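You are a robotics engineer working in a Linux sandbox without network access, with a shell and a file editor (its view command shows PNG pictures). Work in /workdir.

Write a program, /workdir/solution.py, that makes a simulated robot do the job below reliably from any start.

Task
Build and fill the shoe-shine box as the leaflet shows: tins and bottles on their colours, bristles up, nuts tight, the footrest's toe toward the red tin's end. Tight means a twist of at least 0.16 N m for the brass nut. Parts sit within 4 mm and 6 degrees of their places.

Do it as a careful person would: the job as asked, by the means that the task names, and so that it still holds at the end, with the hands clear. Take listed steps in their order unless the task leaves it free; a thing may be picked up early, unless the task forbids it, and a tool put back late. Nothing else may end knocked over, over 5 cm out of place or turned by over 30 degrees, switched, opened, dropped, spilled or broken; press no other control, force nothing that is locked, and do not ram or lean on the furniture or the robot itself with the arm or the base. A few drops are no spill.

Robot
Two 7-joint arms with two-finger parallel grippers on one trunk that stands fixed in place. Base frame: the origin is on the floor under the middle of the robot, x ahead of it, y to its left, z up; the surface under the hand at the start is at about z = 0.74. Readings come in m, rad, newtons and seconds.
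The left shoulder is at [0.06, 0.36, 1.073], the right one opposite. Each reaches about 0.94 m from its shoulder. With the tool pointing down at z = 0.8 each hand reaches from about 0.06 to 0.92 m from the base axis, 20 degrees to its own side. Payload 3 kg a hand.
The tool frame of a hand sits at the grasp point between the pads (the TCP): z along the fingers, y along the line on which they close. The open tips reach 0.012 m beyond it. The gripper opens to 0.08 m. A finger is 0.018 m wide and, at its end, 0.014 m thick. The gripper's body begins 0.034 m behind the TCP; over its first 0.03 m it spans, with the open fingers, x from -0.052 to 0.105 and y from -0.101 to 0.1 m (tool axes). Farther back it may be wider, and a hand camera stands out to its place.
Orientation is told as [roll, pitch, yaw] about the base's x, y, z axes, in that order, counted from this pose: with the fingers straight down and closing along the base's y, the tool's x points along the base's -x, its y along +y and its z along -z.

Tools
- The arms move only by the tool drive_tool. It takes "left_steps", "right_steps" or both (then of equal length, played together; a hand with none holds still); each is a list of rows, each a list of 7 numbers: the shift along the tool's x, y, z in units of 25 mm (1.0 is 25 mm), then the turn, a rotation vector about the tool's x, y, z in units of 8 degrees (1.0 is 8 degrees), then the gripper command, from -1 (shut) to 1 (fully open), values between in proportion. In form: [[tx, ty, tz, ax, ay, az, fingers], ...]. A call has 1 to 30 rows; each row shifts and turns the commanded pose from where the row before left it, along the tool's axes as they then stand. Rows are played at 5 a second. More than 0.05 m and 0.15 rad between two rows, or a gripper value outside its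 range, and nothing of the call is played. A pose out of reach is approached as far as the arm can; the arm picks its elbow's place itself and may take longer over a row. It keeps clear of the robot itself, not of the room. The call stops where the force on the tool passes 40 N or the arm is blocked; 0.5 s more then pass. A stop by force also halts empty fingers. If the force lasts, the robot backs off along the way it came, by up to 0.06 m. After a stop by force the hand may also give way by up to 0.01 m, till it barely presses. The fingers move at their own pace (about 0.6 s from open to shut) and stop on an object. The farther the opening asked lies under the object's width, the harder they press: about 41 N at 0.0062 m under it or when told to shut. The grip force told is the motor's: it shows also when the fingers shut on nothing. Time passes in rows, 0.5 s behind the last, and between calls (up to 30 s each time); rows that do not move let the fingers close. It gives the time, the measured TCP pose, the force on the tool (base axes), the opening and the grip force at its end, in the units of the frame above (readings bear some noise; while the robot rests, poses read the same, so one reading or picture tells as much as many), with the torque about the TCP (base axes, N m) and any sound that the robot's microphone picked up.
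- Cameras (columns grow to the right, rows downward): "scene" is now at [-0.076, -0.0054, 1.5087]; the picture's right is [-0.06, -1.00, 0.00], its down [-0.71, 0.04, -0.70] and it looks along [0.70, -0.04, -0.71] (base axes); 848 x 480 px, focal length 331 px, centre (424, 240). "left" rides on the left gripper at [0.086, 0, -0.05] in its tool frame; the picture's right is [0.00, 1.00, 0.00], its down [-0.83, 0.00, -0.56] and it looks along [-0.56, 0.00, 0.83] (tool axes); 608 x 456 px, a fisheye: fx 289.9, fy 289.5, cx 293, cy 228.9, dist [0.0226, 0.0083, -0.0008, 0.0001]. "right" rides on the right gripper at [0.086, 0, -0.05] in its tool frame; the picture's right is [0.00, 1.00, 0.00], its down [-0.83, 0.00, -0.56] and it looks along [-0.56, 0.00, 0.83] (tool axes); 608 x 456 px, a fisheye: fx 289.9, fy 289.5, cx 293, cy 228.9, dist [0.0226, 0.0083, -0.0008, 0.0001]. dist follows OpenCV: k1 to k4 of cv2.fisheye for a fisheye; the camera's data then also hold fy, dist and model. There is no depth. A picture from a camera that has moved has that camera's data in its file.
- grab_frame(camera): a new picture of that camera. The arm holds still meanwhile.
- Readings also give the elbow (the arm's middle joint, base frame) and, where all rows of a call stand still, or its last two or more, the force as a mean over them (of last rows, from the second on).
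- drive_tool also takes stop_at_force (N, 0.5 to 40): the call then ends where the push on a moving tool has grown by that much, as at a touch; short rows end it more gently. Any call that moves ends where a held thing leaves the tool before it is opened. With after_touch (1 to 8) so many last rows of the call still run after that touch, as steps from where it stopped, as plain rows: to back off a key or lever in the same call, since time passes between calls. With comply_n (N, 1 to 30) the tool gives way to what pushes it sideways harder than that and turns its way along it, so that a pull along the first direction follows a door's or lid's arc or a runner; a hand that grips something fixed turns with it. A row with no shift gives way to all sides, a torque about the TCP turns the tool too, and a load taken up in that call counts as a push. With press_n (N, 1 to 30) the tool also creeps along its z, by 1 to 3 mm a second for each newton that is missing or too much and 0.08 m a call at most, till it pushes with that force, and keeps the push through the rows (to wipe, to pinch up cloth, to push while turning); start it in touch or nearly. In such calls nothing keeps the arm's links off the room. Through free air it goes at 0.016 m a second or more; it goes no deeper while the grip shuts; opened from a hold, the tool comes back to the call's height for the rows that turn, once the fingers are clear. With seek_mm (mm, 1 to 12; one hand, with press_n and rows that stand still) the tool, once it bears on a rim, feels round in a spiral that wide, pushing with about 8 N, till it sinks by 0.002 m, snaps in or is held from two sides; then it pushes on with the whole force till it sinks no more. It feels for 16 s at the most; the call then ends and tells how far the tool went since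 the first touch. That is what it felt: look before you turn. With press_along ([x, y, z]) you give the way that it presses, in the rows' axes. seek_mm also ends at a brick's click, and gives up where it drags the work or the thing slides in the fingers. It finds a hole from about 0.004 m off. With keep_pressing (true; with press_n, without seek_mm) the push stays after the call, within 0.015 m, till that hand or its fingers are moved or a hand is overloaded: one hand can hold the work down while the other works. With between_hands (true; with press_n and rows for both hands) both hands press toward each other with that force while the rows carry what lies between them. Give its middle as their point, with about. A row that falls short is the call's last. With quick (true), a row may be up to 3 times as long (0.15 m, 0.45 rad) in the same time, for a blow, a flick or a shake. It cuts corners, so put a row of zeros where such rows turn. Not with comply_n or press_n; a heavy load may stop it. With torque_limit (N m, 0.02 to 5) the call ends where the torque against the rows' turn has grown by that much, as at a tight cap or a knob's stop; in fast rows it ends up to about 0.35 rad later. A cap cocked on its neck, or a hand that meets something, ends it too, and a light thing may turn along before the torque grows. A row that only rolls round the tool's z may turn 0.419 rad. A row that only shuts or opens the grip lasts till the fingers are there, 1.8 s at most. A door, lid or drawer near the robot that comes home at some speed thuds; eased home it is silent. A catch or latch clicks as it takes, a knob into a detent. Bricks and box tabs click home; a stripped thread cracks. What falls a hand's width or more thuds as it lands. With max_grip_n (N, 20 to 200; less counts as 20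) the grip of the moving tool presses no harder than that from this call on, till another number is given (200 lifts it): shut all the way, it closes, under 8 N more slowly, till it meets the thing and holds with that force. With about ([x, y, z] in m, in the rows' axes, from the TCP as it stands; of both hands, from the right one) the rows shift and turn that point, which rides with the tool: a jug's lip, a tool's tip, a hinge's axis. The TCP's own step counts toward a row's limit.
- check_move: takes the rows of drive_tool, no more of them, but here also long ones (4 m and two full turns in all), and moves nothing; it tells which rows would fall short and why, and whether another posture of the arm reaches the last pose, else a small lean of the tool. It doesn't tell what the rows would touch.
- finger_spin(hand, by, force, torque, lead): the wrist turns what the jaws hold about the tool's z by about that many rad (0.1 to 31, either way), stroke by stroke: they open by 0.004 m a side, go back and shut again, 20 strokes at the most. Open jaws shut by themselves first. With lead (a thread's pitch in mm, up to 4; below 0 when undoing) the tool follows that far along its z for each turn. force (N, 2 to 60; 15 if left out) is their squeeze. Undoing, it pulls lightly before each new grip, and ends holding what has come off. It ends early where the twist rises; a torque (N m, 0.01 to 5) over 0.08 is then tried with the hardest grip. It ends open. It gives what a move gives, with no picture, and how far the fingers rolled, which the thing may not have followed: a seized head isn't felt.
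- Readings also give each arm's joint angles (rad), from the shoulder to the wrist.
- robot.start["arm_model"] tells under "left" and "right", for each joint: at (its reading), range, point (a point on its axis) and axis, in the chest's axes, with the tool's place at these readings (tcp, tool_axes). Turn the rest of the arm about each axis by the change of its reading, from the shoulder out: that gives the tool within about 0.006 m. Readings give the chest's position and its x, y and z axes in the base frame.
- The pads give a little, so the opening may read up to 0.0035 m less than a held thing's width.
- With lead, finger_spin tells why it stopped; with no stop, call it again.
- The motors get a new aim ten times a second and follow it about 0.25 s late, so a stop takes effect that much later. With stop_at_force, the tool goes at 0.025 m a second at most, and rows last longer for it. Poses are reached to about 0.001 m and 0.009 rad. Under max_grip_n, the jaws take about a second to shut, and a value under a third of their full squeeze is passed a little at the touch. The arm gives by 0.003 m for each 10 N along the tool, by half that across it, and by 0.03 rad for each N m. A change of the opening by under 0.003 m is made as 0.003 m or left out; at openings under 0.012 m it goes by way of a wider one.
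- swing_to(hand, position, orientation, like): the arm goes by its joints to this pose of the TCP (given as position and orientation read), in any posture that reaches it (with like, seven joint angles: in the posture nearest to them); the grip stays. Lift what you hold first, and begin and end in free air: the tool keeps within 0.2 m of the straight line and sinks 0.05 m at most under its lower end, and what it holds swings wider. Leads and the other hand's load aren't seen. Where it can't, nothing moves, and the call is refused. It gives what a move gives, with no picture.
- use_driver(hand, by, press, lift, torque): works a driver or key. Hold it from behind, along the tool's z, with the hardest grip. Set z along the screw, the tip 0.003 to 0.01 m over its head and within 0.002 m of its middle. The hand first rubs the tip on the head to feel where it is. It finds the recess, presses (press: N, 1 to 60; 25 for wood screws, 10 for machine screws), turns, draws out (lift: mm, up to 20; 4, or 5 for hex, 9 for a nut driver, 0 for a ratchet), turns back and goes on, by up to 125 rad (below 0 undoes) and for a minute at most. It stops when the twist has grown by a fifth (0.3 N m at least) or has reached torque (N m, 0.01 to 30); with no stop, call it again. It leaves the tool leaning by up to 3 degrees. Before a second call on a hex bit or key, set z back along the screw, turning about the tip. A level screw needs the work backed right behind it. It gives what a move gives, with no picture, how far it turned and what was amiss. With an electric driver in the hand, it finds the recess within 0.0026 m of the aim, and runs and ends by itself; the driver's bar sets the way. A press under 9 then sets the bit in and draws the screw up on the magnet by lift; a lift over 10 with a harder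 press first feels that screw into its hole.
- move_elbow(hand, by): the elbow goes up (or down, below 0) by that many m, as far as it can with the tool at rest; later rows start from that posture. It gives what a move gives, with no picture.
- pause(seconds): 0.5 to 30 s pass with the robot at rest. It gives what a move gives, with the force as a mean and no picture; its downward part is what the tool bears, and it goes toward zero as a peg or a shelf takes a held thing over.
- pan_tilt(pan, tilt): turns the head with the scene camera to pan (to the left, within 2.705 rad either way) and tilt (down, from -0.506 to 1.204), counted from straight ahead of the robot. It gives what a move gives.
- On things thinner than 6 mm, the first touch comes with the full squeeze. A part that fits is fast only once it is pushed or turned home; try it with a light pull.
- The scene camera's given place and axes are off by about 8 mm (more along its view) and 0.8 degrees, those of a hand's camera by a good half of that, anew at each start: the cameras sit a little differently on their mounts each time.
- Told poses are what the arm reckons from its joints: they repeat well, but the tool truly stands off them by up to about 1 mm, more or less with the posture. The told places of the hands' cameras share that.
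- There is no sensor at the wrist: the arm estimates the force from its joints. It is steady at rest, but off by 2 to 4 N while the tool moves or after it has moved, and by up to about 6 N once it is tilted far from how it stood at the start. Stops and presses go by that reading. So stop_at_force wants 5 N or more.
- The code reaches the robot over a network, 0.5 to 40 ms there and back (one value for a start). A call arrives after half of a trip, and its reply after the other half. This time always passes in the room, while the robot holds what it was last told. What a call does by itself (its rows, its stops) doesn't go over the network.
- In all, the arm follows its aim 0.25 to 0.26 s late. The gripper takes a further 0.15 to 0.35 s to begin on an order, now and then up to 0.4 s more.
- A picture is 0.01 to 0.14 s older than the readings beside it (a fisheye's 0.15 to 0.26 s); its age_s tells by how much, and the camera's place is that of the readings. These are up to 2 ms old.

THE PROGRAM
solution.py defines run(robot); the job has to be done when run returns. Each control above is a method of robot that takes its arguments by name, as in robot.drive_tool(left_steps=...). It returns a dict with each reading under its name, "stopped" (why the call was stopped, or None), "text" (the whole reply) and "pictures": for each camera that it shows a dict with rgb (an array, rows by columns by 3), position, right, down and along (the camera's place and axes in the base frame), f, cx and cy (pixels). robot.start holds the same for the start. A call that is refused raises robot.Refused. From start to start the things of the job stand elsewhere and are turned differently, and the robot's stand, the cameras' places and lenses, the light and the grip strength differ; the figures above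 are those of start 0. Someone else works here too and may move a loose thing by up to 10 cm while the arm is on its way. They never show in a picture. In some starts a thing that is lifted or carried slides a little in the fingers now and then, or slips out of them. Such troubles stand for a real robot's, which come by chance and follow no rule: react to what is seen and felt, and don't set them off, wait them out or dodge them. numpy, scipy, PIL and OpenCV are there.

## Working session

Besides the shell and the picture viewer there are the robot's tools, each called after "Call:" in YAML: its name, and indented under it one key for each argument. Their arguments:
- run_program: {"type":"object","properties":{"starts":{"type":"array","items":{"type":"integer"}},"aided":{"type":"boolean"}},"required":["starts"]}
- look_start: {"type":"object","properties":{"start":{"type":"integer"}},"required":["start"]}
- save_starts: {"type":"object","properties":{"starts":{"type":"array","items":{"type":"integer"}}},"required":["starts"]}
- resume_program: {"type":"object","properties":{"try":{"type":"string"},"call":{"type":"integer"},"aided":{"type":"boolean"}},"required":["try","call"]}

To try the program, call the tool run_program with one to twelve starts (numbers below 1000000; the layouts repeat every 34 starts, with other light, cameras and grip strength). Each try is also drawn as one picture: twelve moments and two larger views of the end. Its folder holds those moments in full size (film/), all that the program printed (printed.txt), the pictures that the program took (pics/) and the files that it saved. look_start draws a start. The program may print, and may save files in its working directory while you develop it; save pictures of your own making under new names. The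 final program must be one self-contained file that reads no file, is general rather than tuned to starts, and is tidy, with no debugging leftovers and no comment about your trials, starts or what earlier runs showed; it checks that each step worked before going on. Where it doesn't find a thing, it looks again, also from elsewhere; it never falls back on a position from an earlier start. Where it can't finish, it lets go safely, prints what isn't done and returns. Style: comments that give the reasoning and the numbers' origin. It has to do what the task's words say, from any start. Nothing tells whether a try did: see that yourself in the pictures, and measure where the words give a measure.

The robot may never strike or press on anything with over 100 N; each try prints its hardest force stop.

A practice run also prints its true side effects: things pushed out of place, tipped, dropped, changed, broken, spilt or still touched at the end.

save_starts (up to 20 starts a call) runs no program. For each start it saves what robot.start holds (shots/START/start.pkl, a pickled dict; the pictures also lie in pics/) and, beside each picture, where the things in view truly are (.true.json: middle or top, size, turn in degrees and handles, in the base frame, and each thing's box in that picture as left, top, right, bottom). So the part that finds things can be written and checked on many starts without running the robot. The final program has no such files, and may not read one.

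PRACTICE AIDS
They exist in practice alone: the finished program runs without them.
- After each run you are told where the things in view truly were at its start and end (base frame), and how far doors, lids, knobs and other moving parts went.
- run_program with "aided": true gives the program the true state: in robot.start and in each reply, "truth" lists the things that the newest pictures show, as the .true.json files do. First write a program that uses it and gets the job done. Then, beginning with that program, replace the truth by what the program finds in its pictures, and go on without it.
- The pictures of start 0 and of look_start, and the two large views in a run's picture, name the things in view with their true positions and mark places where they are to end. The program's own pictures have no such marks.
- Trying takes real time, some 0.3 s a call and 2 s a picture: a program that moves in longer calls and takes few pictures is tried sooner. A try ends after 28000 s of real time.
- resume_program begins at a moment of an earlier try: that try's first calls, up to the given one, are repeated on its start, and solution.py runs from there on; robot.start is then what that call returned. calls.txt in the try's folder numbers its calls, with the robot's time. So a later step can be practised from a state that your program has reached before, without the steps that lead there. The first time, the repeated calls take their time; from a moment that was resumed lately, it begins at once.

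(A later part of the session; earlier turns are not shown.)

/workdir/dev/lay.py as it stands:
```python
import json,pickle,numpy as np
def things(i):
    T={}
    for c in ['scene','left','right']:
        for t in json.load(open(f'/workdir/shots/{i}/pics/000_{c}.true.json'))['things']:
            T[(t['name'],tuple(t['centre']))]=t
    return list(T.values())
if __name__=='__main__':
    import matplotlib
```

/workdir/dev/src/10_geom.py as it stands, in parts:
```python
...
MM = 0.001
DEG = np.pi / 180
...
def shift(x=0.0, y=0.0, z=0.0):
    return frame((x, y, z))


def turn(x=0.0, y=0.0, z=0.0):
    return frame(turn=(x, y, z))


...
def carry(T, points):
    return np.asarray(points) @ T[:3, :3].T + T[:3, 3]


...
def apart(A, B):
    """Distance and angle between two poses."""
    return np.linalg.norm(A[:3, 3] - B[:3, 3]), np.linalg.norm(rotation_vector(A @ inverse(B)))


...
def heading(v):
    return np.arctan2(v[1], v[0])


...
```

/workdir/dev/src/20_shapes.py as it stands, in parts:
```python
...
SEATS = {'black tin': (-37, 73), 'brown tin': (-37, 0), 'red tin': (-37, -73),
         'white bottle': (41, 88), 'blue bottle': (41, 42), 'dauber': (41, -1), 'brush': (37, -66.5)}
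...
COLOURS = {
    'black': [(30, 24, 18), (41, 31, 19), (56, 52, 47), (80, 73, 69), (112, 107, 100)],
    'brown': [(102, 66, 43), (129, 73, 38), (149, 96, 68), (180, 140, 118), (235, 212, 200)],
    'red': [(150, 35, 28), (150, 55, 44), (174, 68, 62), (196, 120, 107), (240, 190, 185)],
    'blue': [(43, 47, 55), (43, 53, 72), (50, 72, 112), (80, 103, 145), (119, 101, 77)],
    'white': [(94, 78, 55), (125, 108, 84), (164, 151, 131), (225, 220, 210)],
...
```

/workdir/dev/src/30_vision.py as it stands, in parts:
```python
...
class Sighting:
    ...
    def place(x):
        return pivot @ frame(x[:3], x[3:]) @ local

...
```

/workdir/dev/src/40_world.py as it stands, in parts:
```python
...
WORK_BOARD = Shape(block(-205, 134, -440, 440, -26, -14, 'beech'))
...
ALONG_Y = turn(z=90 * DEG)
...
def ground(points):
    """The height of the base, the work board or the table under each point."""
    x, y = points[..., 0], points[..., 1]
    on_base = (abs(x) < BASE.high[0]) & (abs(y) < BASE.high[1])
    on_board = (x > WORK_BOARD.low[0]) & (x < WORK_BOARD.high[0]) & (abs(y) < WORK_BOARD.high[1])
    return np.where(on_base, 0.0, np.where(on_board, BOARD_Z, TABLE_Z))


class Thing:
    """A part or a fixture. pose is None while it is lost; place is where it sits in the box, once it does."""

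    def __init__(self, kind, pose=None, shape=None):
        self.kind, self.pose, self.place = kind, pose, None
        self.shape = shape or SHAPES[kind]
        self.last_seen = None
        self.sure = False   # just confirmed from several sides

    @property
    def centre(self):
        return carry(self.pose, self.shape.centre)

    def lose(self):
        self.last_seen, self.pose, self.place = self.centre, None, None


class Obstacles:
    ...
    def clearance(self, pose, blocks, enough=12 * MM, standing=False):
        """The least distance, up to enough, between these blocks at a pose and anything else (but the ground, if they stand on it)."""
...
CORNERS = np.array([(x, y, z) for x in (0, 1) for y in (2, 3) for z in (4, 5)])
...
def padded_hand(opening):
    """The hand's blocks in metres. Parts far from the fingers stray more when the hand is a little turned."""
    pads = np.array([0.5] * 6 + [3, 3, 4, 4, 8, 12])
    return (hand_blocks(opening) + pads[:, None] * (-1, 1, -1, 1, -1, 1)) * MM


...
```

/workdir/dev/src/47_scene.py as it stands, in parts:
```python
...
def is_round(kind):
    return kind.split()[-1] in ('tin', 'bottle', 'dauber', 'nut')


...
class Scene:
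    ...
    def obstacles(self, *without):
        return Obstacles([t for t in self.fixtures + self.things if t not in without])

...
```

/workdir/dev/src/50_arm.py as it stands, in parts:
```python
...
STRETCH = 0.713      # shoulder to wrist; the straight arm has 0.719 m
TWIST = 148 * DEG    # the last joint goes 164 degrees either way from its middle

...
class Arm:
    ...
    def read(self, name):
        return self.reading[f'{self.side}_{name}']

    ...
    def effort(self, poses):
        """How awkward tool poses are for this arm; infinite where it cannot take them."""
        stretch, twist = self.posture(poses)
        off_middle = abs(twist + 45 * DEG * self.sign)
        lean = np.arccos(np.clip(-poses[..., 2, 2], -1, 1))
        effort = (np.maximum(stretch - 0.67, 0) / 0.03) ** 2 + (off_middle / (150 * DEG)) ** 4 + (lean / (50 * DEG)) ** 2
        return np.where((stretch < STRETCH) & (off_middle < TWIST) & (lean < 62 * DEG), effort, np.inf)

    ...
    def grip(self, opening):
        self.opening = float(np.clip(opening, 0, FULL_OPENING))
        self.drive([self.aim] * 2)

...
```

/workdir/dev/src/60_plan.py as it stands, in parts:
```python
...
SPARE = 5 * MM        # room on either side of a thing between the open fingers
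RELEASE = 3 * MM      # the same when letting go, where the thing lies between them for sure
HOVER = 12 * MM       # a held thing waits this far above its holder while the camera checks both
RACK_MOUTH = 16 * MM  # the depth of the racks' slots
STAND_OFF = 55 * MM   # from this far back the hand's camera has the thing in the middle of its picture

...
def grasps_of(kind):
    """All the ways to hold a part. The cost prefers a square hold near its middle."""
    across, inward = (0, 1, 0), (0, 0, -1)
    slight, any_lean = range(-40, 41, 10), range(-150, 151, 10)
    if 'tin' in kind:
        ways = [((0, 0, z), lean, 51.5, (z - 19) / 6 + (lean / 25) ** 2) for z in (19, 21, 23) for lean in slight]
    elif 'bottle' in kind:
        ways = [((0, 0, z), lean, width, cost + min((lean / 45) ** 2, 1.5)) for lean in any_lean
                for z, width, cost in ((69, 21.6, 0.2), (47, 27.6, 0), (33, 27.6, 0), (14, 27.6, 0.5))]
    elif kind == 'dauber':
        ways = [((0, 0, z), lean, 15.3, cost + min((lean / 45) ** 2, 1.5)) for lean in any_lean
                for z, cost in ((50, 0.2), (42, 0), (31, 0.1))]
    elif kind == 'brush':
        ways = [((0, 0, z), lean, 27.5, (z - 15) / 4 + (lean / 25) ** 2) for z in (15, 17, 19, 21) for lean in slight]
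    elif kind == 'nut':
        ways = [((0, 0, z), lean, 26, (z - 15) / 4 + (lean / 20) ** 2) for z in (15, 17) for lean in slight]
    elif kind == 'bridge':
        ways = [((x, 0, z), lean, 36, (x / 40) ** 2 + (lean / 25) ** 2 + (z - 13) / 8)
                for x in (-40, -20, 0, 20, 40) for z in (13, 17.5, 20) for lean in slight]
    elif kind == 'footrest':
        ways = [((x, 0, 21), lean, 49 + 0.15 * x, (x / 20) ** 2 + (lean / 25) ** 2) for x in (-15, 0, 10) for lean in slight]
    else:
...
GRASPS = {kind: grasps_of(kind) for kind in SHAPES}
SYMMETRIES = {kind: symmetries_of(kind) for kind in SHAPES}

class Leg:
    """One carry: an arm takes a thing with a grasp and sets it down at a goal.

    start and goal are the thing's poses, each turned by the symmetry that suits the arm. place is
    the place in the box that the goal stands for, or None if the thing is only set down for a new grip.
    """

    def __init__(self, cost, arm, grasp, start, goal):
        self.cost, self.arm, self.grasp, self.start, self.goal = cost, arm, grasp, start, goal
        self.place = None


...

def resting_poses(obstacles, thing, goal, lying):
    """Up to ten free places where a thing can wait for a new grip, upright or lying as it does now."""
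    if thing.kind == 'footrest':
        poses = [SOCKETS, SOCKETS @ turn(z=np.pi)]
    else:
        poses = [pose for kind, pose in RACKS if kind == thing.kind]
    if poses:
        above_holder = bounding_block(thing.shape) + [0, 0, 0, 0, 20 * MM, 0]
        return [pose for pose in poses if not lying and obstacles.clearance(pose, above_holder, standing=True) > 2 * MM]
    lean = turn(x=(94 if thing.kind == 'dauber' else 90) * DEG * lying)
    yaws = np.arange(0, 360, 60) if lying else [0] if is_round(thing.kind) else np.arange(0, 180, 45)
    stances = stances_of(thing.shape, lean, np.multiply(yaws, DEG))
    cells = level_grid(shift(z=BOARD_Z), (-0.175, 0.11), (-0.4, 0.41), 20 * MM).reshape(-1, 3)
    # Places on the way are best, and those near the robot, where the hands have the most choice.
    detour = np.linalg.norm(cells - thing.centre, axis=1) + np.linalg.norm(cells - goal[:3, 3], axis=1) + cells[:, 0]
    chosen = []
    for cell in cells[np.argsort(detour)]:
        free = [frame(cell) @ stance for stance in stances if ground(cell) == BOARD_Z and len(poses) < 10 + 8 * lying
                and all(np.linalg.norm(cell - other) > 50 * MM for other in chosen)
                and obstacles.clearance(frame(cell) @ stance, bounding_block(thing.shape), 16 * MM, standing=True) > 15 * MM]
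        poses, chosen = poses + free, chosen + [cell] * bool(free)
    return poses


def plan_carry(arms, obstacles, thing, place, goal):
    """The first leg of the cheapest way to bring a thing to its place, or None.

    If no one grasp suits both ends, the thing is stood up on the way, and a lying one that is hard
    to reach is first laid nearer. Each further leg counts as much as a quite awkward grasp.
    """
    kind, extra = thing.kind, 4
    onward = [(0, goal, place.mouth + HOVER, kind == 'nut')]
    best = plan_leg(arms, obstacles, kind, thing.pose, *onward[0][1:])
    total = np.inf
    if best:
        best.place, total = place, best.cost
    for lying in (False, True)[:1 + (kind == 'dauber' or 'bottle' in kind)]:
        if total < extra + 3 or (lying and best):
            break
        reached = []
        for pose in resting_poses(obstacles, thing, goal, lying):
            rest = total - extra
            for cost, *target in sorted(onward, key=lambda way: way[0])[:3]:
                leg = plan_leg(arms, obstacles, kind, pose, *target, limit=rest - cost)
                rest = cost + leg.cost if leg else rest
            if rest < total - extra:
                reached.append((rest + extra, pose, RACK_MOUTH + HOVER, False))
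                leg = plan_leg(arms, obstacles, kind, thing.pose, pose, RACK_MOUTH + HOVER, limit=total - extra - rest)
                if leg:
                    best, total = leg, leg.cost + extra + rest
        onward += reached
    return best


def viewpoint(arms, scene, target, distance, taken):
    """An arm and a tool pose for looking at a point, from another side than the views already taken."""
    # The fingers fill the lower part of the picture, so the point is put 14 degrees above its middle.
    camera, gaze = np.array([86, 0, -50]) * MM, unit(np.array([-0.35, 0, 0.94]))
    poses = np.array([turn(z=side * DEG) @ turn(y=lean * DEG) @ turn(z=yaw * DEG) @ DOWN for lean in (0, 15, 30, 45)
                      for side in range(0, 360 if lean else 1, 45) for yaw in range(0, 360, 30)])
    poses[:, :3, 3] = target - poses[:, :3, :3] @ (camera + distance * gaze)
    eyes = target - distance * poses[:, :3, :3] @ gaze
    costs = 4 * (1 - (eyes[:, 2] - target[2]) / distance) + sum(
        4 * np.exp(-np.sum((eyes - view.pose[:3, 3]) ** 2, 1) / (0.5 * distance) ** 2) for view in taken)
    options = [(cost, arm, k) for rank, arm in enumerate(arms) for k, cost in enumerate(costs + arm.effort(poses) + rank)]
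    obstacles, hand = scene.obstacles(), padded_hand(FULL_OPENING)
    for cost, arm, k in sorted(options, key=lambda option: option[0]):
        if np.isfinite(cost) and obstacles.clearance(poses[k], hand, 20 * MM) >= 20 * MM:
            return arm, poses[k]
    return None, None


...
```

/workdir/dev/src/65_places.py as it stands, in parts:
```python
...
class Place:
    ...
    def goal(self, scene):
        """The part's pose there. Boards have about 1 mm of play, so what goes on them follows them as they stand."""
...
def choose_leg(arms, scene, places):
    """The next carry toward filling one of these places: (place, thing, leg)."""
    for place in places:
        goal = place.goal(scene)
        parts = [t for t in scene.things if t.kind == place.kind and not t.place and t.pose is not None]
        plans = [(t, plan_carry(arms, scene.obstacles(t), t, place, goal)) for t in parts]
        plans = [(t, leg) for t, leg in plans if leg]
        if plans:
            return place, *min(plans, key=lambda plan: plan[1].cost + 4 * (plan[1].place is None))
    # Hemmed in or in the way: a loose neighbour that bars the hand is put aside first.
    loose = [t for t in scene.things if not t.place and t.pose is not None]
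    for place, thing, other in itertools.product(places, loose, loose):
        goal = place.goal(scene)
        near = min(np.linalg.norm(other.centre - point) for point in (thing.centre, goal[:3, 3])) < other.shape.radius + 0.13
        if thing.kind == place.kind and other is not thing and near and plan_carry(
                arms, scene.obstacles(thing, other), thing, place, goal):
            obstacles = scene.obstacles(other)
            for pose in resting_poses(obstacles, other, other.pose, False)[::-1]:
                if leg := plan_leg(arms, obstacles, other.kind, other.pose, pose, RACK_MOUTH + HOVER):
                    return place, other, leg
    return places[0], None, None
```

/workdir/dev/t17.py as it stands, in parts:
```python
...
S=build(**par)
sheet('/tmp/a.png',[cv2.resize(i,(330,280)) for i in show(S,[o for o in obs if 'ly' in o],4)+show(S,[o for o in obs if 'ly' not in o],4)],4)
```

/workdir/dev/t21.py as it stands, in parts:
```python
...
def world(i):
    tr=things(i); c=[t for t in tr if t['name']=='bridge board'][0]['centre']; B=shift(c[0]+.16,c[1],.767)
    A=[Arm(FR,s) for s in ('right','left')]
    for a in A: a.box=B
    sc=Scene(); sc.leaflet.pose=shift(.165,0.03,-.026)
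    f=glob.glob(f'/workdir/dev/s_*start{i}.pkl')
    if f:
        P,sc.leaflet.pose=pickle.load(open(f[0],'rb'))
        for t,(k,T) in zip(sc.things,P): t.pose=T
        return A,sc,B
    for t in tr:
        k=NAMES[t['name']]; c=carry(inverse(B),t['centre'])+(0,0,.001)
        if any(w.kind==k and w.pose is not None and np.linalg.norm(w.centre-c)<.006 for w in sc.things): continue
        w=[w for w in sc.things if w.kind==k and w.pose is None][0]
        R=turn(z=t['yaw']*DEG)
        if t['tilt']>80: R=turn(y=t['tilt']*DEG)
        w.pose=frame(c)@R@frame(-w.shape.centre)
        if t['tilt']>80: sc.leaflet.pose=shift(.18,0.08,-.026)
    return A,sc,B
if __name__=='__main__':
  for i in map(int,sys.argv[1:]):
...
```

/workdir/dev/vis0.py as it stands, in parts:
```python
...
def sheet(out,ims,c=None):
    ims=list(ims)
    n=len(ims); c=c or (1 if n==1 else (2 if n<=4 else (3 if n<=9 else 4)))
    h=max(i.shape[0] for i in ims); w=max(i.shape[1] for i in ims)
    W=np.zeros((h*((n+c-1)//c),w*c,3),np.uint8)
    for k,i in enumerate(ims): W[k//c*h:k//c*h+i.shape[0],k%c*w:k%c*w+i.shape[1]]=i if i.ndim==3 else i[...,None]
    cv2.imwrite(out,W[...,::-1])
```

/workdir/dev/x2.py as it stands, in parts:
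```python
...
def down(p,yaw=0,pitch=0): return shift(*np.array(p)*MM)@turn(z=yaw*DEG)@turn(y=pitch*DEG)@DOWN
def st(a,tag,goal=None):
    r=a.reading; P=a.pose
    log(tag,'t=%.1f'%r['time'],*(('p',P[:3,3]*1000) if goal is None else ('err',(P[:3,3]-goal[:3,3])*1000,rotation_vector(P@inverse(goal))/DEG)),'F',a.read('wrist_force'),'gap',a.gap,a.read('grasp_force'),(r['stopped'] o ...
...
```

```bash
cd /workdir/dev; python3 - <<'EOF'
s=open('src/60_plan.py').read()
a=s.index("    slight, any_lean"); b=s.index("    elif kind == 'brush':")
s=s[:a]+'''    slight, any_lean = range(-40, 41, 10), range(-150, 151, 5)

    def aside(lean, by):
        # A hand that comes from the side stays short of the axis, so that its tips clear the ground under a lying part.
        return by * np.sign(lean) * (abs(lean) > 30)

    if 'tin' in kind:
        ways = [((0, 0, z), lean, 51.5, (z - 19) / 6 + (lean / 25) ** 2) for z in (19, 21, 23) for lean in slight]
    elif 'bottle' in kind:
        ways = [((aside(lean, 4), 0, z), lean, width, cost + min((lean / 45) ** 2, 1.5)) for lean in any_lean
                for z, width, cost in ((69, 21.6, 0.2), (47, 27.6, 0), (33, 27.6, 0), (14, 27.6, 0.5))]
    elif kind == 'dauber':
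        ways = [((aside(lean, 8.5), 0, z), lean, 15.3, cost + min((lean / 45) ** 2, 1.5)) for lean in any_lean
                for z, cost in ((56, 0.5), (50, 0.2), (42, 0), (34, 0.1))]
'''+s[b:]
a=s.index("class Leg:"); b=s.index("def resting_poses")
s=s[:a]+'''class Station:
    """A pose at which a thing is taken or set down, and what each grasp of each arm costs there.

    The thing comes down from rise above it. square allows only grasps along the thing's own axis.
    """

    def __init__(self, arms, obstacles, kind, pose, rise=RACK_MOUTH + HOVER, spare=SPARE, square=False):
        self.arms, self.obstacles, self.grasps, self.spare = arms, obstacles, GRASPS[kind], spare
        if is_round(kind):
            # Start from the roll at which the fingers close level.
            pose = pose @ turn(z=heading(pose[2, :2]))
        self.poses = pose @ SYMMETRIES[kind]
        holds = np.array([grasp.pose for grasp in self.grasps])
        tools = self.poses @ holds[:, None]
        self.efforts = np.array([np.maximum(arm.effort(tools), arm.effort(shift(z=rise) @ tools)) for arm in arms])
        self.efforts[:, square & (holds[:, 2, 2] > -0.999)] = np.inf
        self.costs = self.efforts.min(-1)   # at the least, as long as the room for the hand is not checked
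        self.checked = {}

    def check(self, way):
        """Finds the one of the thing's like poses at which this (arm, grasp) has it easiest."""
        grasp, efforts = self.grasps[way[1]], self.efforts[way]
        hand = padded_hand(grasp.width + 2 * self.spare)
        self.costs[way], self.checked[way] = np.inf, None
        for k in np.argsort(efforts):
            if efforts[k] >= self.costs[way]:
                break
            room = np.inf
            # The empty hand comes and goes along its fingers, the loaded one straight up and down.
            for back, up in ((0, 0), (12 * MM, 0), (30 * MM, 0), (STAND_OFF, 0), (0, 20 * MM)):
                tool = shift(z=up) @ self.poses[k] @ grasp.pose @ shift(z=-back)
                room = min(room, self.obstacles.clearance(tool, hand, 6 * MM))
                if room < LEAST_ROOM:
                    break
            cost = efforts[k] + (1 - room / (6 * MM)) ** 2
            if room >= LEAST_ROOM and cost < self.costs[way]:
                self.costs[way], self.checked[way] = cost, self.poses[k]


class Leg:
    """One carry: an arm takes a thing with a grasp and sets it down at a goal.

    start and goal are the thing's poses, each turned by the symmetry that suits the arm. place is
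    the place in the box that the goal stands for, or None if the thing is only set down for a new grip.
    """

    def __init__(self, cost, arm, grasp, start, goal):
        self.cost, self.arm, self.grasp, self.start, self.goal = cost, arm, grasp, start, goal
        self.place = None


def plan_leg(start, goal, limit=np.inf):
    """The cheapest carry under limit from one station to another, or None."""
    while True:
        costs = start.costs + goal.costs + [grasp.cost for grasp in start.grasps]
        way = np.unravel_index(costs.argmin(), costs.shape)
        if not costs[way] < limit:
            return None
        unchecked = [station for station in (start, goal) if way not in station.checked]
        if not unchecked:
            return Leg(costs[way], start.arms[way[0]], start.grasps[way[1]], start.checked[way], goal.checked[way])
        unchecked[0].check(way)


'''+s[b:]
a=s.index("    kind, extra = thing.kind, 4"); b=s.index("def viewpoint")
s=s[:a]+'''    kind, extra = thing.kind, 4
    start = Station(arms, obstacles, kind, thing.pose)
    # Stations from which the place can be reached, each with the cost of the legs that follow.
    onward = [(0, Station(arms, obstacles, kind, goal, place.mouth + HOVER, RELEASE, kind == 'nut'))]
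    best, total = plan_leg(start, onward[0][1]), np.inf
    if best:
        best.place, total = place, best.cost
    for lying in (False, True)[:1 + (kind == 'dauber' or 'bottle' in kind)]:
        if total < extra + 3 or (lying and best):
            break
        reached = []
        for pose in resting_poses(obstacles, thing, goal, lying):
            station, rest = Station(arms, obstacles, kind, pose), total - extra
            for cost, target in sorted(onward, key=lambda way: way[0])[:4]:
                leg = plan_leg(station, target, rest - cost)
                rest = cost + leg.cost if leg else rest
            if rest < total - extra:
                reached.append((rest + extra, station))
                if leg := plan_leg(start, station, total - extra - rest):
                    best, total = leg, leg.cost + extra + rest
        onward += reached
    return best


'''+s[b:]
s=s.replace("STAND_OFF = 55 * MM ","LEAST_ROOM = 0.4 * MM  # between the padded hand and anything else\nSTAND_OFF = 55 * MM ")
open('src/60_plan.py','w').write(s)
s=open('src/65_places.py').read()
s=s.replace('''            obstacles = scene.obstacles(other)
            for pose in resting_poses(obstacles, other, other.pose, False)[::-1]:
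                if leg := plan_leg(arms, obstacles, other.kind, other.pose, pose, RACK_MOUTH + HOVER):
''','''            obstacles = scene.obstacles(other)
            start = Station(arms, obstacles, other.kind, other.pose)
            for pose in resting_poses(obstacles, other, other.pose, False)[::-1]:
                if leg := plan_leg(start, Station(arms, obstacles, other.kind, pose)):
''')
open('src/65_places.py','w').write(s)
s=open('t21.py').read()
s=s.replace("for t,(k,T) in zip(sc.things,P): t.pose=T","for t,(k,T) in zip(sc.things,P): t.pose=rested(t.shape,T)")
open('t21.py','w').write(s)
s=open('src/40_world.py').read()
s=s.replace('''class Thing:''','''def rested(shape, pose):
    """The pose, raised if it sinks into the ground."""
    corners = carry(pose, shape.corners)
    return shift(z=max(0.0, (ground(corners) - corners[:, 2]).max())) @ pose


class Thing:''',1)
open('src/40_world.py','w').write(s)
EOF
export OMP_NUM_THREADS=1 OPENBLAS_NUM_THREADS=1
python3 - <<'EOF'
import sys; sys.path.insert(0,'/workdir/dev')
from lib import *
for g in GRASPS['dauber'][::25]: print(g.pose[:3,3]*1000,g.pose[:3,2],g.pose[:3,0])
print(len(GRASPS['dauber']),len(GRASPS['white bottle']))
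EOF
(timeout 500 python3 t21.py 23 0 22 18 7 30 2 9 > /tmp/p0.txt 2>&1 &  timeout 500 python3 t21.py 33 10 25 12 16 6 17 24 > /tmp/p1.txt 2>&1; wait); cat /tmp/p0.txt /tmp/p1.txt
```

```text
[-8.5  0.  34. ] [0.5   0.    0.866] [ 0.866  0.    -0.5  ]
[-8.5  0.  50. ] [0.94  0.    0.342] [ 0.342  0.    -0.94 ]
[-8.5  0.  42. ] [ 0.985  0.    -0.174] [-0.174  0.    -0.985]
[-8.5  0.  34. ] [ 0.766  0.    -0.643] [-0.643  0.    -0.766]
[-0.  0. 56.] [ 0.259  0.    -0.966] [-0.966  0.    -0.259]
[ 0.  0. 50.] [-0.259  0.    -0.966] [-0.966  0.     0.259]
[ 8.5  0.  42. ] [-0.707  0.    -0.707] [-0.707  0.     0.707]
[ 8.5  0.  34. ] [-0.966  0.    -0.259] [-0.259  0.     0.966]
[ 8.5  0.  56. ] [-0.94   0.     0.342] [ 0.342 -0.     0.94 ]
[ 8.5  0.  34. ] [-0.5    0.     0.866] [ 0.866 -0.     0.5  ]
226 165
23 [ 0.705 -0.04 ] 6s max 2 dauber:r 3.6 t93 g[-8, 0, 42] l45 via[-155. -200.] t0
0 [ 0.655 -0.04 ] 387s max 31 footrest:r 0.9 t0 g[0, 0, 21] l0 via[   0. -340.] t0 | footrest:r 0.3 t0 g[10, 0, 21] l0 via[   0. -340.] t0 | footrest:r 0.3 t0 g[10, 0, 21] l0 via[   0. -340.] t0 | footrest:r 0.3 t0 g[10, 0, 21] l0 via[   0. -340.] t0 | footrest:r 0.3 t0 g[10, 0, 21] l0 via[   0. -340.] t0 | footrest:r 0.3 t0 g[10, 0, 21] l0 via[   0. -340.] t0 | footrest:r 0.3 t0 g[10, 0, 21] l0 via[   0. -340.] t0 | footrest:r 0.3 t0 g[10, 0, 21] l0 via[   0. -340.] t0 | footrest:r 0.3 t0 g[10, 0, 21] l0 via[   0. -340.] t0 | footrest:r 0.3 t0 g[10, 0, 21] l0 via[   0. -340.] t0 | footrest:r 0.3 t0 g[10, 0, 21] l0 via[   0. -340.] t0 | footrest:r 0.3 t0 g[10, 0, 21] l0 via[   0. -340.] t0 | footrest:r 0.3 t0 g[10, 0, 21] l0 via[   0. -340.] t0 | footrest:r 0.3 t0 g[10, 0, 21] l0 via[   0. -340.] t0 | footrest:r 0.3 t0 g[10, 0, 21] l0 via[   0. -340.] t0 | footrest:r 0.3 t0 g[10, 0, 21] l0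 via[   0. -340.] t0 | footrest:r 0.3 t0 g[10, 0, 21] l0 via[   0. -340.] t0 | footrest:r 0.3 t0 g[10, 0, 21] l0 via[   0. -340.] t0 | footrest:r 0.3 t0 g[10, 0, 21] l0 via[   0. -340.] t0 | footrest:r 0.3 t0 g[10, 0, 21] l0 via[   0. -340.] t0 | footrest:r 0.3 t0 g[10, 0, 21] l0 via[   0. -340.] t0 | footrest:r 0.3 t0 g[10, 0, 21] l0 via[   0. -340.] t0 | footrest:r 0.3 t0 g[10, 0, 21] l0 via[   0. -340.] t0 | footrest:r 0.3 t0 g[10, 0, 21] l0 via[   0. -340.] t0 | footrest:r 0.3 t0 g[10, 0, 21] l0 via[   0. -340.] t0 | footrest:r 0.3 t0 g[10, 0, 21] l0 via[   0. -340.] t0 | footrest:r 0.3 t0 g[10, 0, 21] l0 via[   0. -340.] t0 | footrest:r 0.3 t0 g[10, 0, 21] l0 via[   0. -340.] t0 | footrest:r 0.3 t0 g[10, 0, 21] l0 via[   0. -340.] t0 | footrest:r 0.3 t0 g[10, 0, 21] l0 via[   0. -340.] t0 | footrest:r 0.3 t0 g[10, 0, 21] l0 via[   0. -340.] t0 | brush: NONE!!! | dauber: NONE!!! | divider: NONE!!! | side board: NONE!!! | side board: NONE!!! | end board: NONE!!! | end board: NONE!!! | bridge: NONE!!! | nut: NONE!!! | nut: NONE!!! | footrest: NONE!!!
22 [0.755 0.01 ] 6s max 1 brush:r 3.0 t27 g[0, 0, 17] l0 | white bottle:r 3.8 t91 g[-4, 0, 47] l45 via[-175. -180.] t0 | side board:r 6.2 t0 g[-90, 0, 38] l30 | nut:r 0.6 t0 g[0, 0, 17] l0 via[-175. -200.] t0
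18 [ 0.755 -0.09 ] 11s max 6 white bottle:r 3.0 t49 g[4, 0, 33] l90 via[-155. -162.] t90 | white bottle:r 5.5 t90 g[-4, 0, 69] l40 | end board:r 4.9 t0 g[-45, 0, 106] l30 | nut:r 0.6 t0 g[0, 0, 17] l0 via[-175.   20.] t0
7 [ 0.655 -0.09 ] 14s max 9 dauber:r 2.9 t94 g[8, 0, 34] l105 via[-131. -186.] t94 | dauber:r 4.0 t94 g[-8, 0, 56] l35 | footrest:r 5.2 t58 g[-33, 0, 38] l0
30 [ 0.655 -0.04 ] 45s max 20 white bottle:r 4.6 t90 g[-4, 0, 69] l45 | dauber: NONE!!!
2 [0.755 0.01 ] 7s max 2 dauber:r 3.6 t93 g[-8, 0, 42] l45 via[-175. -240.] t0 | side board:r 6.2 t0 g[-90, 0, 38] l30 | nut:r 0.6 t0 g[0, 0, 17] l0 via[-175. -180.] t0
33 [ 0.755 -0.09 ] 28s max 24 white bottle: NONE!!! | end board:r 4.9 t0 g[-45, 0, 106] l30 | nut:r 0.6 t0 g[0, 0, 17] l0 via[-175.   20.] t0
10 [ 0.755 -0.09 ] 32s max 27 white bottle: NONE!!! | end board:r 4.9 t0 g[-45, 0, 106] l30 | nut:r 0.5 t0 g[0, 0, 15] l0 via[-175.  -40.] t0
25 [0.655 0.01 ] 5s max 1 white bottle:r 5.2 t90 g[-4, 0, 69] l45
12 [ 0.755 -0.14 ] 11s max 6 white bottle:r 3.2 t49 g[4, 0, 33] l90 via[-155. -162.] t90 | white bottle:r 4.3 t90 g[-4, 0, 69] l40
16 [ 0.655 -0.14 ] 14s max 9 white bottle:r 2.7 t52 g[-4, 0, 69] l75 via[-128. -161.] t90 | white bottle:r 4.1 t90 g[-4, 0, 69] l40 | footrest:r 5.0 t49 g[-33, 0, 40] l20
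6 [ 0.705 -0.14 ] 4s max 0 footrest:r 6.1 t57 g[-33, 0, 40] l40
17 [ 0.655 -0.09 ] 5s max 1 footrest:r 4.7 t45 g[-33, 0, 40] l20
24 [ 0.655 -0.09 ] 5s max 1 black tin:r 1.0 t24 g[0, 0, 21] l0
```

```bash
cd /workdir/dev; cat > t23.py <<'EOF'
from t21 import *
def plot(sc,extra=(),x=(-.26,.3),y=(-.6,.05),k=900):
    im=np.full((int((x[1]-x[0])*k),int((y[1]-y[0])*k),3),200,np.uint8)
    px=lambda p:np.c_[(y[1]-p[:,1])*k,(x[1]-p[:,0])*k].astype(np.int32)
    items=[(WORK_BOARD,np.eye(4))]+[(t.shape,t.pose) for t in sc.fixtures+sc.things if t.pose is not None]
    so=[(carry(P,s.corners),s.colour) for S,P in items for s in S.solids]
    for c,col in sorted(so,key=lambda e:e[0][:,2].max()):
        h=cv2.convexHull(px(c)); cv2.fillPoly(im,[h],COLOURS[col][-2] if col else (120,120,120)); cv2.polylines(im,[h],True,(0,0,0),1)
    for P,w in extra:
        for b in padded_hand(w)[:11]:
            cv2.polylines(im,[cv2.convexHull(px(carry(P,b[CORNERS])))],True,(255,0,255),1)
    return im
if __name__=='__main__':
    ims=[]
    for i in map(int,sys.argv[1:]):
        A,sc,B=world(i); im=plot(sc); cv2.putText(im,f'{i} {B[:2,3].round(3)}',(5,20),0,.6,(0,0,0),1); ims.append(im)
    sheet('/tmp/a.png',ims,3)
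EOF
export OMP_NUM_THREADS=1 OPENBLAS_NUM_THREADS=1; python3 t23.py 0 30 9 33 10 7
```

```text
(no output)
```

View /tmp/a.png

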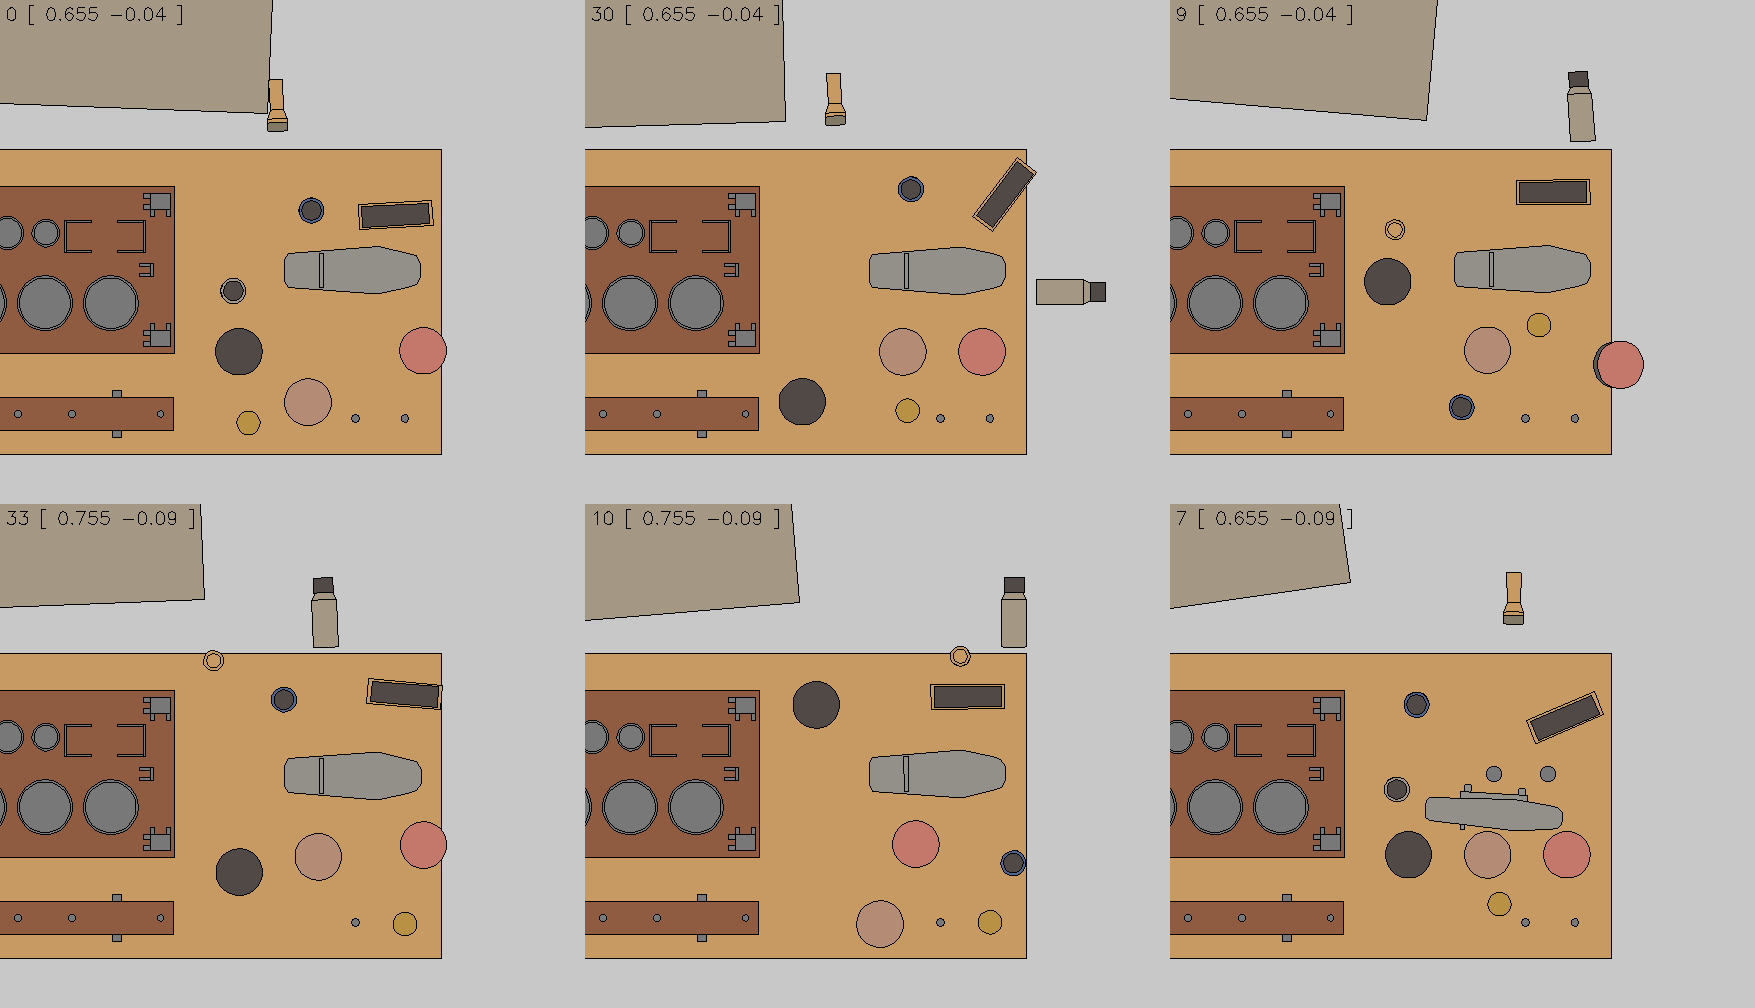

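```bash
cd /workdir/dev; python3 - <<'EOF'
s=open('src/60_plan.py').read()
s=s.replace('''        ways = [((aside(lean, 8.5), 0, z), lean, 15.3, cost + min((lean / 45) ** 2, 1.5)) for lean in any_lean
                for z, cost in ((56, 0.5), (50, 0.2), (42, 0), (34, 0.1))]''','''        ways = [((aside(lean, by), 0, z), lean, width, cost + min((lean / 45) ** 2, 1.5)) for lean in any_lean
                for z, by, width, cost in ((56, 8.5, 15.3, 0.5), (50, 8.5, 15.3, 0.2), (42, 8.5, 15.3, 0),
                                           (34, 8.5, 15.3, 0.1), (7, 7, 22, 0.8))]''')
s=s.replace('''        ways = [((0, 0, z), lean, 27.5, (z - 15) / 4 + (lean / 25) ** 2) for z in (15, 17, 19, 21) for lean in slight]''','''        ways = [((x, 0, z), lean, 27.5, (x / 25) ** 2 + (z - 15) / 4 + (lean / 25) ** 2)
                for x in (-32, -16, 0, 16, 32) for z in (15, 17, 19, 21) for lean in slight]''')
open('src/60_plan.py','w').write(s)
s=open('src/65_places.py').read()
s=s.replace('''                if leg := plan_leg(start, Station(arms, obstacles, other.kind, pose)):
''','''                if apart(pose, other.pose)[0] > 30 * MM and (leg := plan_leg(start, Station(arms, obstacles, other.kind, pose))):
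''')
open('src/65_places.py','w').write(s)
EOF
cat > t22.py <<'EOF'
from t21 import *
def show(st,a=0):
    res={}
    for k,g in enumerate(st.grasps):
        if np.isfinite(st.efforts[a,k]).any():
            st.check((a,k)); c=st.costs[a,k]; lean=round(np.arctan2(-g.pose[0,2],-g.pose[2,2])/DEG)
            res.setdefault(round(g.pose[2,3]*1000),[]).append(f'{lean}:'+('x' if np.isinf(c) else '%.1f'%c))
    for k,v in res.items(): print('   ',k,' '.join(v))
for i,kind in ((0,'dauber'),(30,'dauber'),(33,'white bottle'),(10,'white bottle'),(9,'white bottle')):
    A,sc,B=world(i); th=[t for t in sc.things if t.kind==kind][0]
    for t in sc.things:
        if 'tin' in t.kind or t.kind=='brush' or (t is not th and t.kind in('dauber','blue bottle')): t.pose=shift(*np.array(SEATS[t.kind])*MM)@ALONG_Y
    ob=sc.obstacles(th); print(i,kind,B[:2,3],th.centre*1000,th.pose[:3,2],len(GRASPS[kind]),len(ob.points))
    t0=time.time(); show(Station(A,ob,kind,th.pose)); print('   %.1fs'%(time.time()-t0))
EOF
export OMP_NUM_THREADS=1 OPENBLAS_NUM_THREADS=1; python3 t22.py
```

```text
0 dauber [ 0.655 -0.04 ] [ 183.029 -257.25   -16.03 ] [ 0.997  0.04  -0.067] 272 42229
    34 -150:x -145:x -140:x -135:x -130:x -125:x -120:x -115:x -110:x -105:x -100:x -95:x 95:x 100:x 105:x 110:x 115:x 120:x 125:x 130:x 135:x 140:x 145:x 150:x
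    7 -150:x -145:x -140:x -135:x -130:x -125:x -120:x -115:0.5 -110:0.5 -105:0.7 -100:x -95:x -90:x -85:x 85:x 90:x 95:x 100:x 105:x 110:x 115:x 120:x 125:x 130:1.4 135:x 140:x 145:x 150:x
    56 -140:x -135:x -130:x -125:x -120:x -115:x -110:x -105:x -100:x 100:x 105:x 110:x 115:x 120:x 125:x 130:x
    50 -135:x -130:x -125:x -120:x -115:x -110:x -105:x -100:x 100:x 105:x 110:x 115:x 120:x 125:x 130:x 135:x
    42 -135:x -130:x -125:x -120:x -115:x -110:x -105:x -100:x -95:x 95:x 100:x 105:x 110:x 115:x 120:x 125:x 130:x 135:x
   1.0s
30 dauber [ 0.655 -0.04 ] [ 189.902 -227.073  -15.962] [ 0.997  0.048 -0.063] 272 42251
    34 -150:x -145:x -140:x -135:x -130:x -125:x -120:x -115:x -110:x -105:x -100:x -95:x 95:x 100:x 105:x 110:x 115:x 120:x 125:x 130:x 135:x 140:x 145:x 150:x
    7 -150:x -145:x -140:x -135:x -130:x -125:x -120:x -115:0.6 -110:0.3 -105:0.2 -100:0.4 -95:x -90:x 90:x 95:x 100:x 105:x 110:1.2 115:1.0 120:1.1 125:1.2 130:1.4 135:x 140:x 145:x 150:x
    56 -140:x -135:x -130:x -125:x -120:x -115:x -110:x -105:x 105:x 110:x 115:x 120:x 125:x 130:x
    50 -135:x -130:x -125:x -120:x -115:x -110:x -105:x -100:x 100:x 105:x 110:x 115:x 120:x 125:x 130:x 135:x
    42 -135:x -130:x -125:x -120:x -115:x -110:x -105:x -100:x 100:x 105:x 110:x 115:x 120:x 125:x 130:x 135:x
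   1.0s
33 white bottle [ 0.755 -0.09 ] [ 179.211 -310.509  -12.055] [ 0.999  0.042 -0.006] 165 42078
    14 -150:x -145:x -140:x -135:x -130:x -125:x -120:x -115:x -110:x 110:x 115:2.6 120:2.2 125:2.1 130:2.4 135:x 140:x 145:x 150:x
    33 -135:x -130:x -125:x -120:x 120:x 125:3.2 130:3.4 135:x
   0.2s
10 white bottle [ 0.755 -0.09 ] [ 179.553 -427.127  -11.515] [ 1.     0.001 -0.011] 165 42128
    14 -150:x -145:x -140:x -135:x -130:x -125:x -120:x -115:x 115:x 120:x 125:x 130:x 135:x 140:x 145:x
    33 -135:x 135:x
   0.1s
9 white bottle [ 0.655 -0.04 ] [ 181.453 -405.944  -12.035] [ 0.998  0.065 -0.008] 165 42078
    14 -150:x -145:x -140:x -135:x -130:x -125:x -120:x -115:x -110:0.4 -105:0.2 -100:0.1 -95:0.0 -90:0.1 -85:0.8 -80:x 80:x 85:1.7 90:1.0 95:0.9 100:1.0 105:1.2 110:1.3 115:x 120:x 125:x 130:x 135:x 140:x 145:x
    33 -135:x -130:x -125:x -120:x -115:x -110:0.4 -105:0.3 -100:0.1 -95:0.2 -90:0.9 -85:x 85:x 90:1.7 95:1.1 100:1.0 105:1.2 110:1.3 115:x 120:x 125:x 130:x 135:x
    69 -125:x -120:x -115:x -110:0.5 -105:0.7 -100:1.3 -95:x 95:x 100:2.2 105:1.6 110:1.4 115:1.5
    47 -125:x -120:x -115:x -110:0.4 -105:0.3 -100:0.3 -95:0.8 -90:1.9 90:2.8 95:1.7 100:1.2 105:1.2 110:1.3 115:x 120:x 125:x
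   0.6s
```

```bash
cd /workdir/dev; sed -i 's/^TWIST = 148 \* DEG /TWIST = 156 * DEG /' src/50_arm.py
cat > t24.py <<'EOF'
from t21 import *
for i,kind in ((33,'white bottle'),):
    A,sc,B=world(i); th=[t for t in sc.things if t.kind==kind][0]
    for t in sc.things:
        if 'tin' in t.kind or t.kind=='brush' or (t is not th and t.kind in('dauber','blue bottle')): t.pose=shift(*np.array(SEATS[t.kind])*MM)@ALONG_Y
    ob=sc.obstacles(th); goal=shift(*np.array(SEATS[kind])*MM)
    S=Station(A,ob,kind,th.pose); Gs=Station(A,ob,kind,goal,.019,RELEASE)
    U=[Station(A,ob,kind,p) for p in resting_poses(ob,th,goal,False)]
    print([u.poses[0][:2,3].round(3) for u in U])
    f=lambda L:'-' if L is None else '%s%.1f'%(L.arm.side[0],L.cost)
    for p in resting_poses(ob,th,goal,True):
        t0=time.time(); st=Station(A,ob,kind,p)
        print((carry(p,th.shape.centre)*1000).round(),p[:3,2].round(2),f(plan_leg(S,st)),'->',f(plan_leg(st,Gs)),[f(plan_leg(st,u)) for u in U[:4]],'%.1f'%(time.time()-t0))
EOF
export OMP_NUM_THREADS=1 OPENBLAS_NUM_THREADS=1; python3 t24.py
```

```text
[array([-0.015, -0.18 ]), array([ 0.045, -0.18 ]), array([-0.075, -0.18 ]), array([ 0.045, -0.24 ]), array([-0.135, -0.18 ]), array([ 0.105, -0.18 ]), array([-0.055, -0.24 ]), array([ 0.105, -0.24 ]), array([-0.115, -0.24 ]), array([-0.175, -0.22 ])]
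[   5. -200.   -0.] [ 0. -1.  0.] - -> - ['-', '-', '-', '-'] 0.6
[   5. -200.   -0.] [ 0.87 -0.5   0.  ] - -> - ['-', '-', '-', '-'] 0.2
[   5. -200.   -0.] [0.87 0.5  0.  ] - -> - ['-', '-', '-', '-'] 0.0
[   5. -200.   -0.] [0. 1. 0.] - -> - ['-', '-', '-', '-'] 0.4
[   5. -200.   -0.] [-0.87  0.5   0.  ] - -> - ['-', '-', '-', '-'] 0.3
[   5. -200.   -0.] [-0.87 -0.5   0.  ] - -> - ['-', '-', '-', '-'] 0.2
[ -55. -200.   -0.] [ 0. -1.  0.] - -> - ['-', '-', '-', '-'] 0.9
[ -55. -200.   -0.] [ 0.87 -0.5   0.  ] - -> - ['-', '-', '-', '-'] 0.2
[ -55. -200.   -0.] [0.87 0.5  0.  ] - -> - ['-', '-', '-', '-'] 0.1
[ -55. -200.   -0.] [0. 1. 0.] r5.7 -> - ['-', '-', '-', '-'] 0.2
[ -55. -200.   -0.] [-0.87  0.5   0.  ] r5.3 -> - ['-', '-', '-', '-'] 0.3
[ -55. -200.   -0.] [-0.87 -0.5   0.  ] - -> - ['-', '-', '-', '-'] 0.2
[  65. -200.   -0.] [ 0. -1.  0.] - -> - ['-', '-', '-', '-'] 0.2
[  65. -200.   -0.] [ 0.87 -0.5   0.  ] - -> - ['-', '-', '-', '-'] 0.1
[  65. -200.   -0.] [0.87 0.5  0.  ] - -> - ['-', '-', '-', '-'] 0.0
[  65. -200.   -0.] [0. 1. 0.] r5.9 -> - ['-', '-', '-', '-'] 0.1
[  65. -200.   -0.] [-0.87  0.5   0.  ] - -> - ['-', '-', '-', '-'] 0.3
[  65. -200.   -0.] [-0.87 -0.5   0.  ] - -> - ['-', '-', '-', '-'] 0.2
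```

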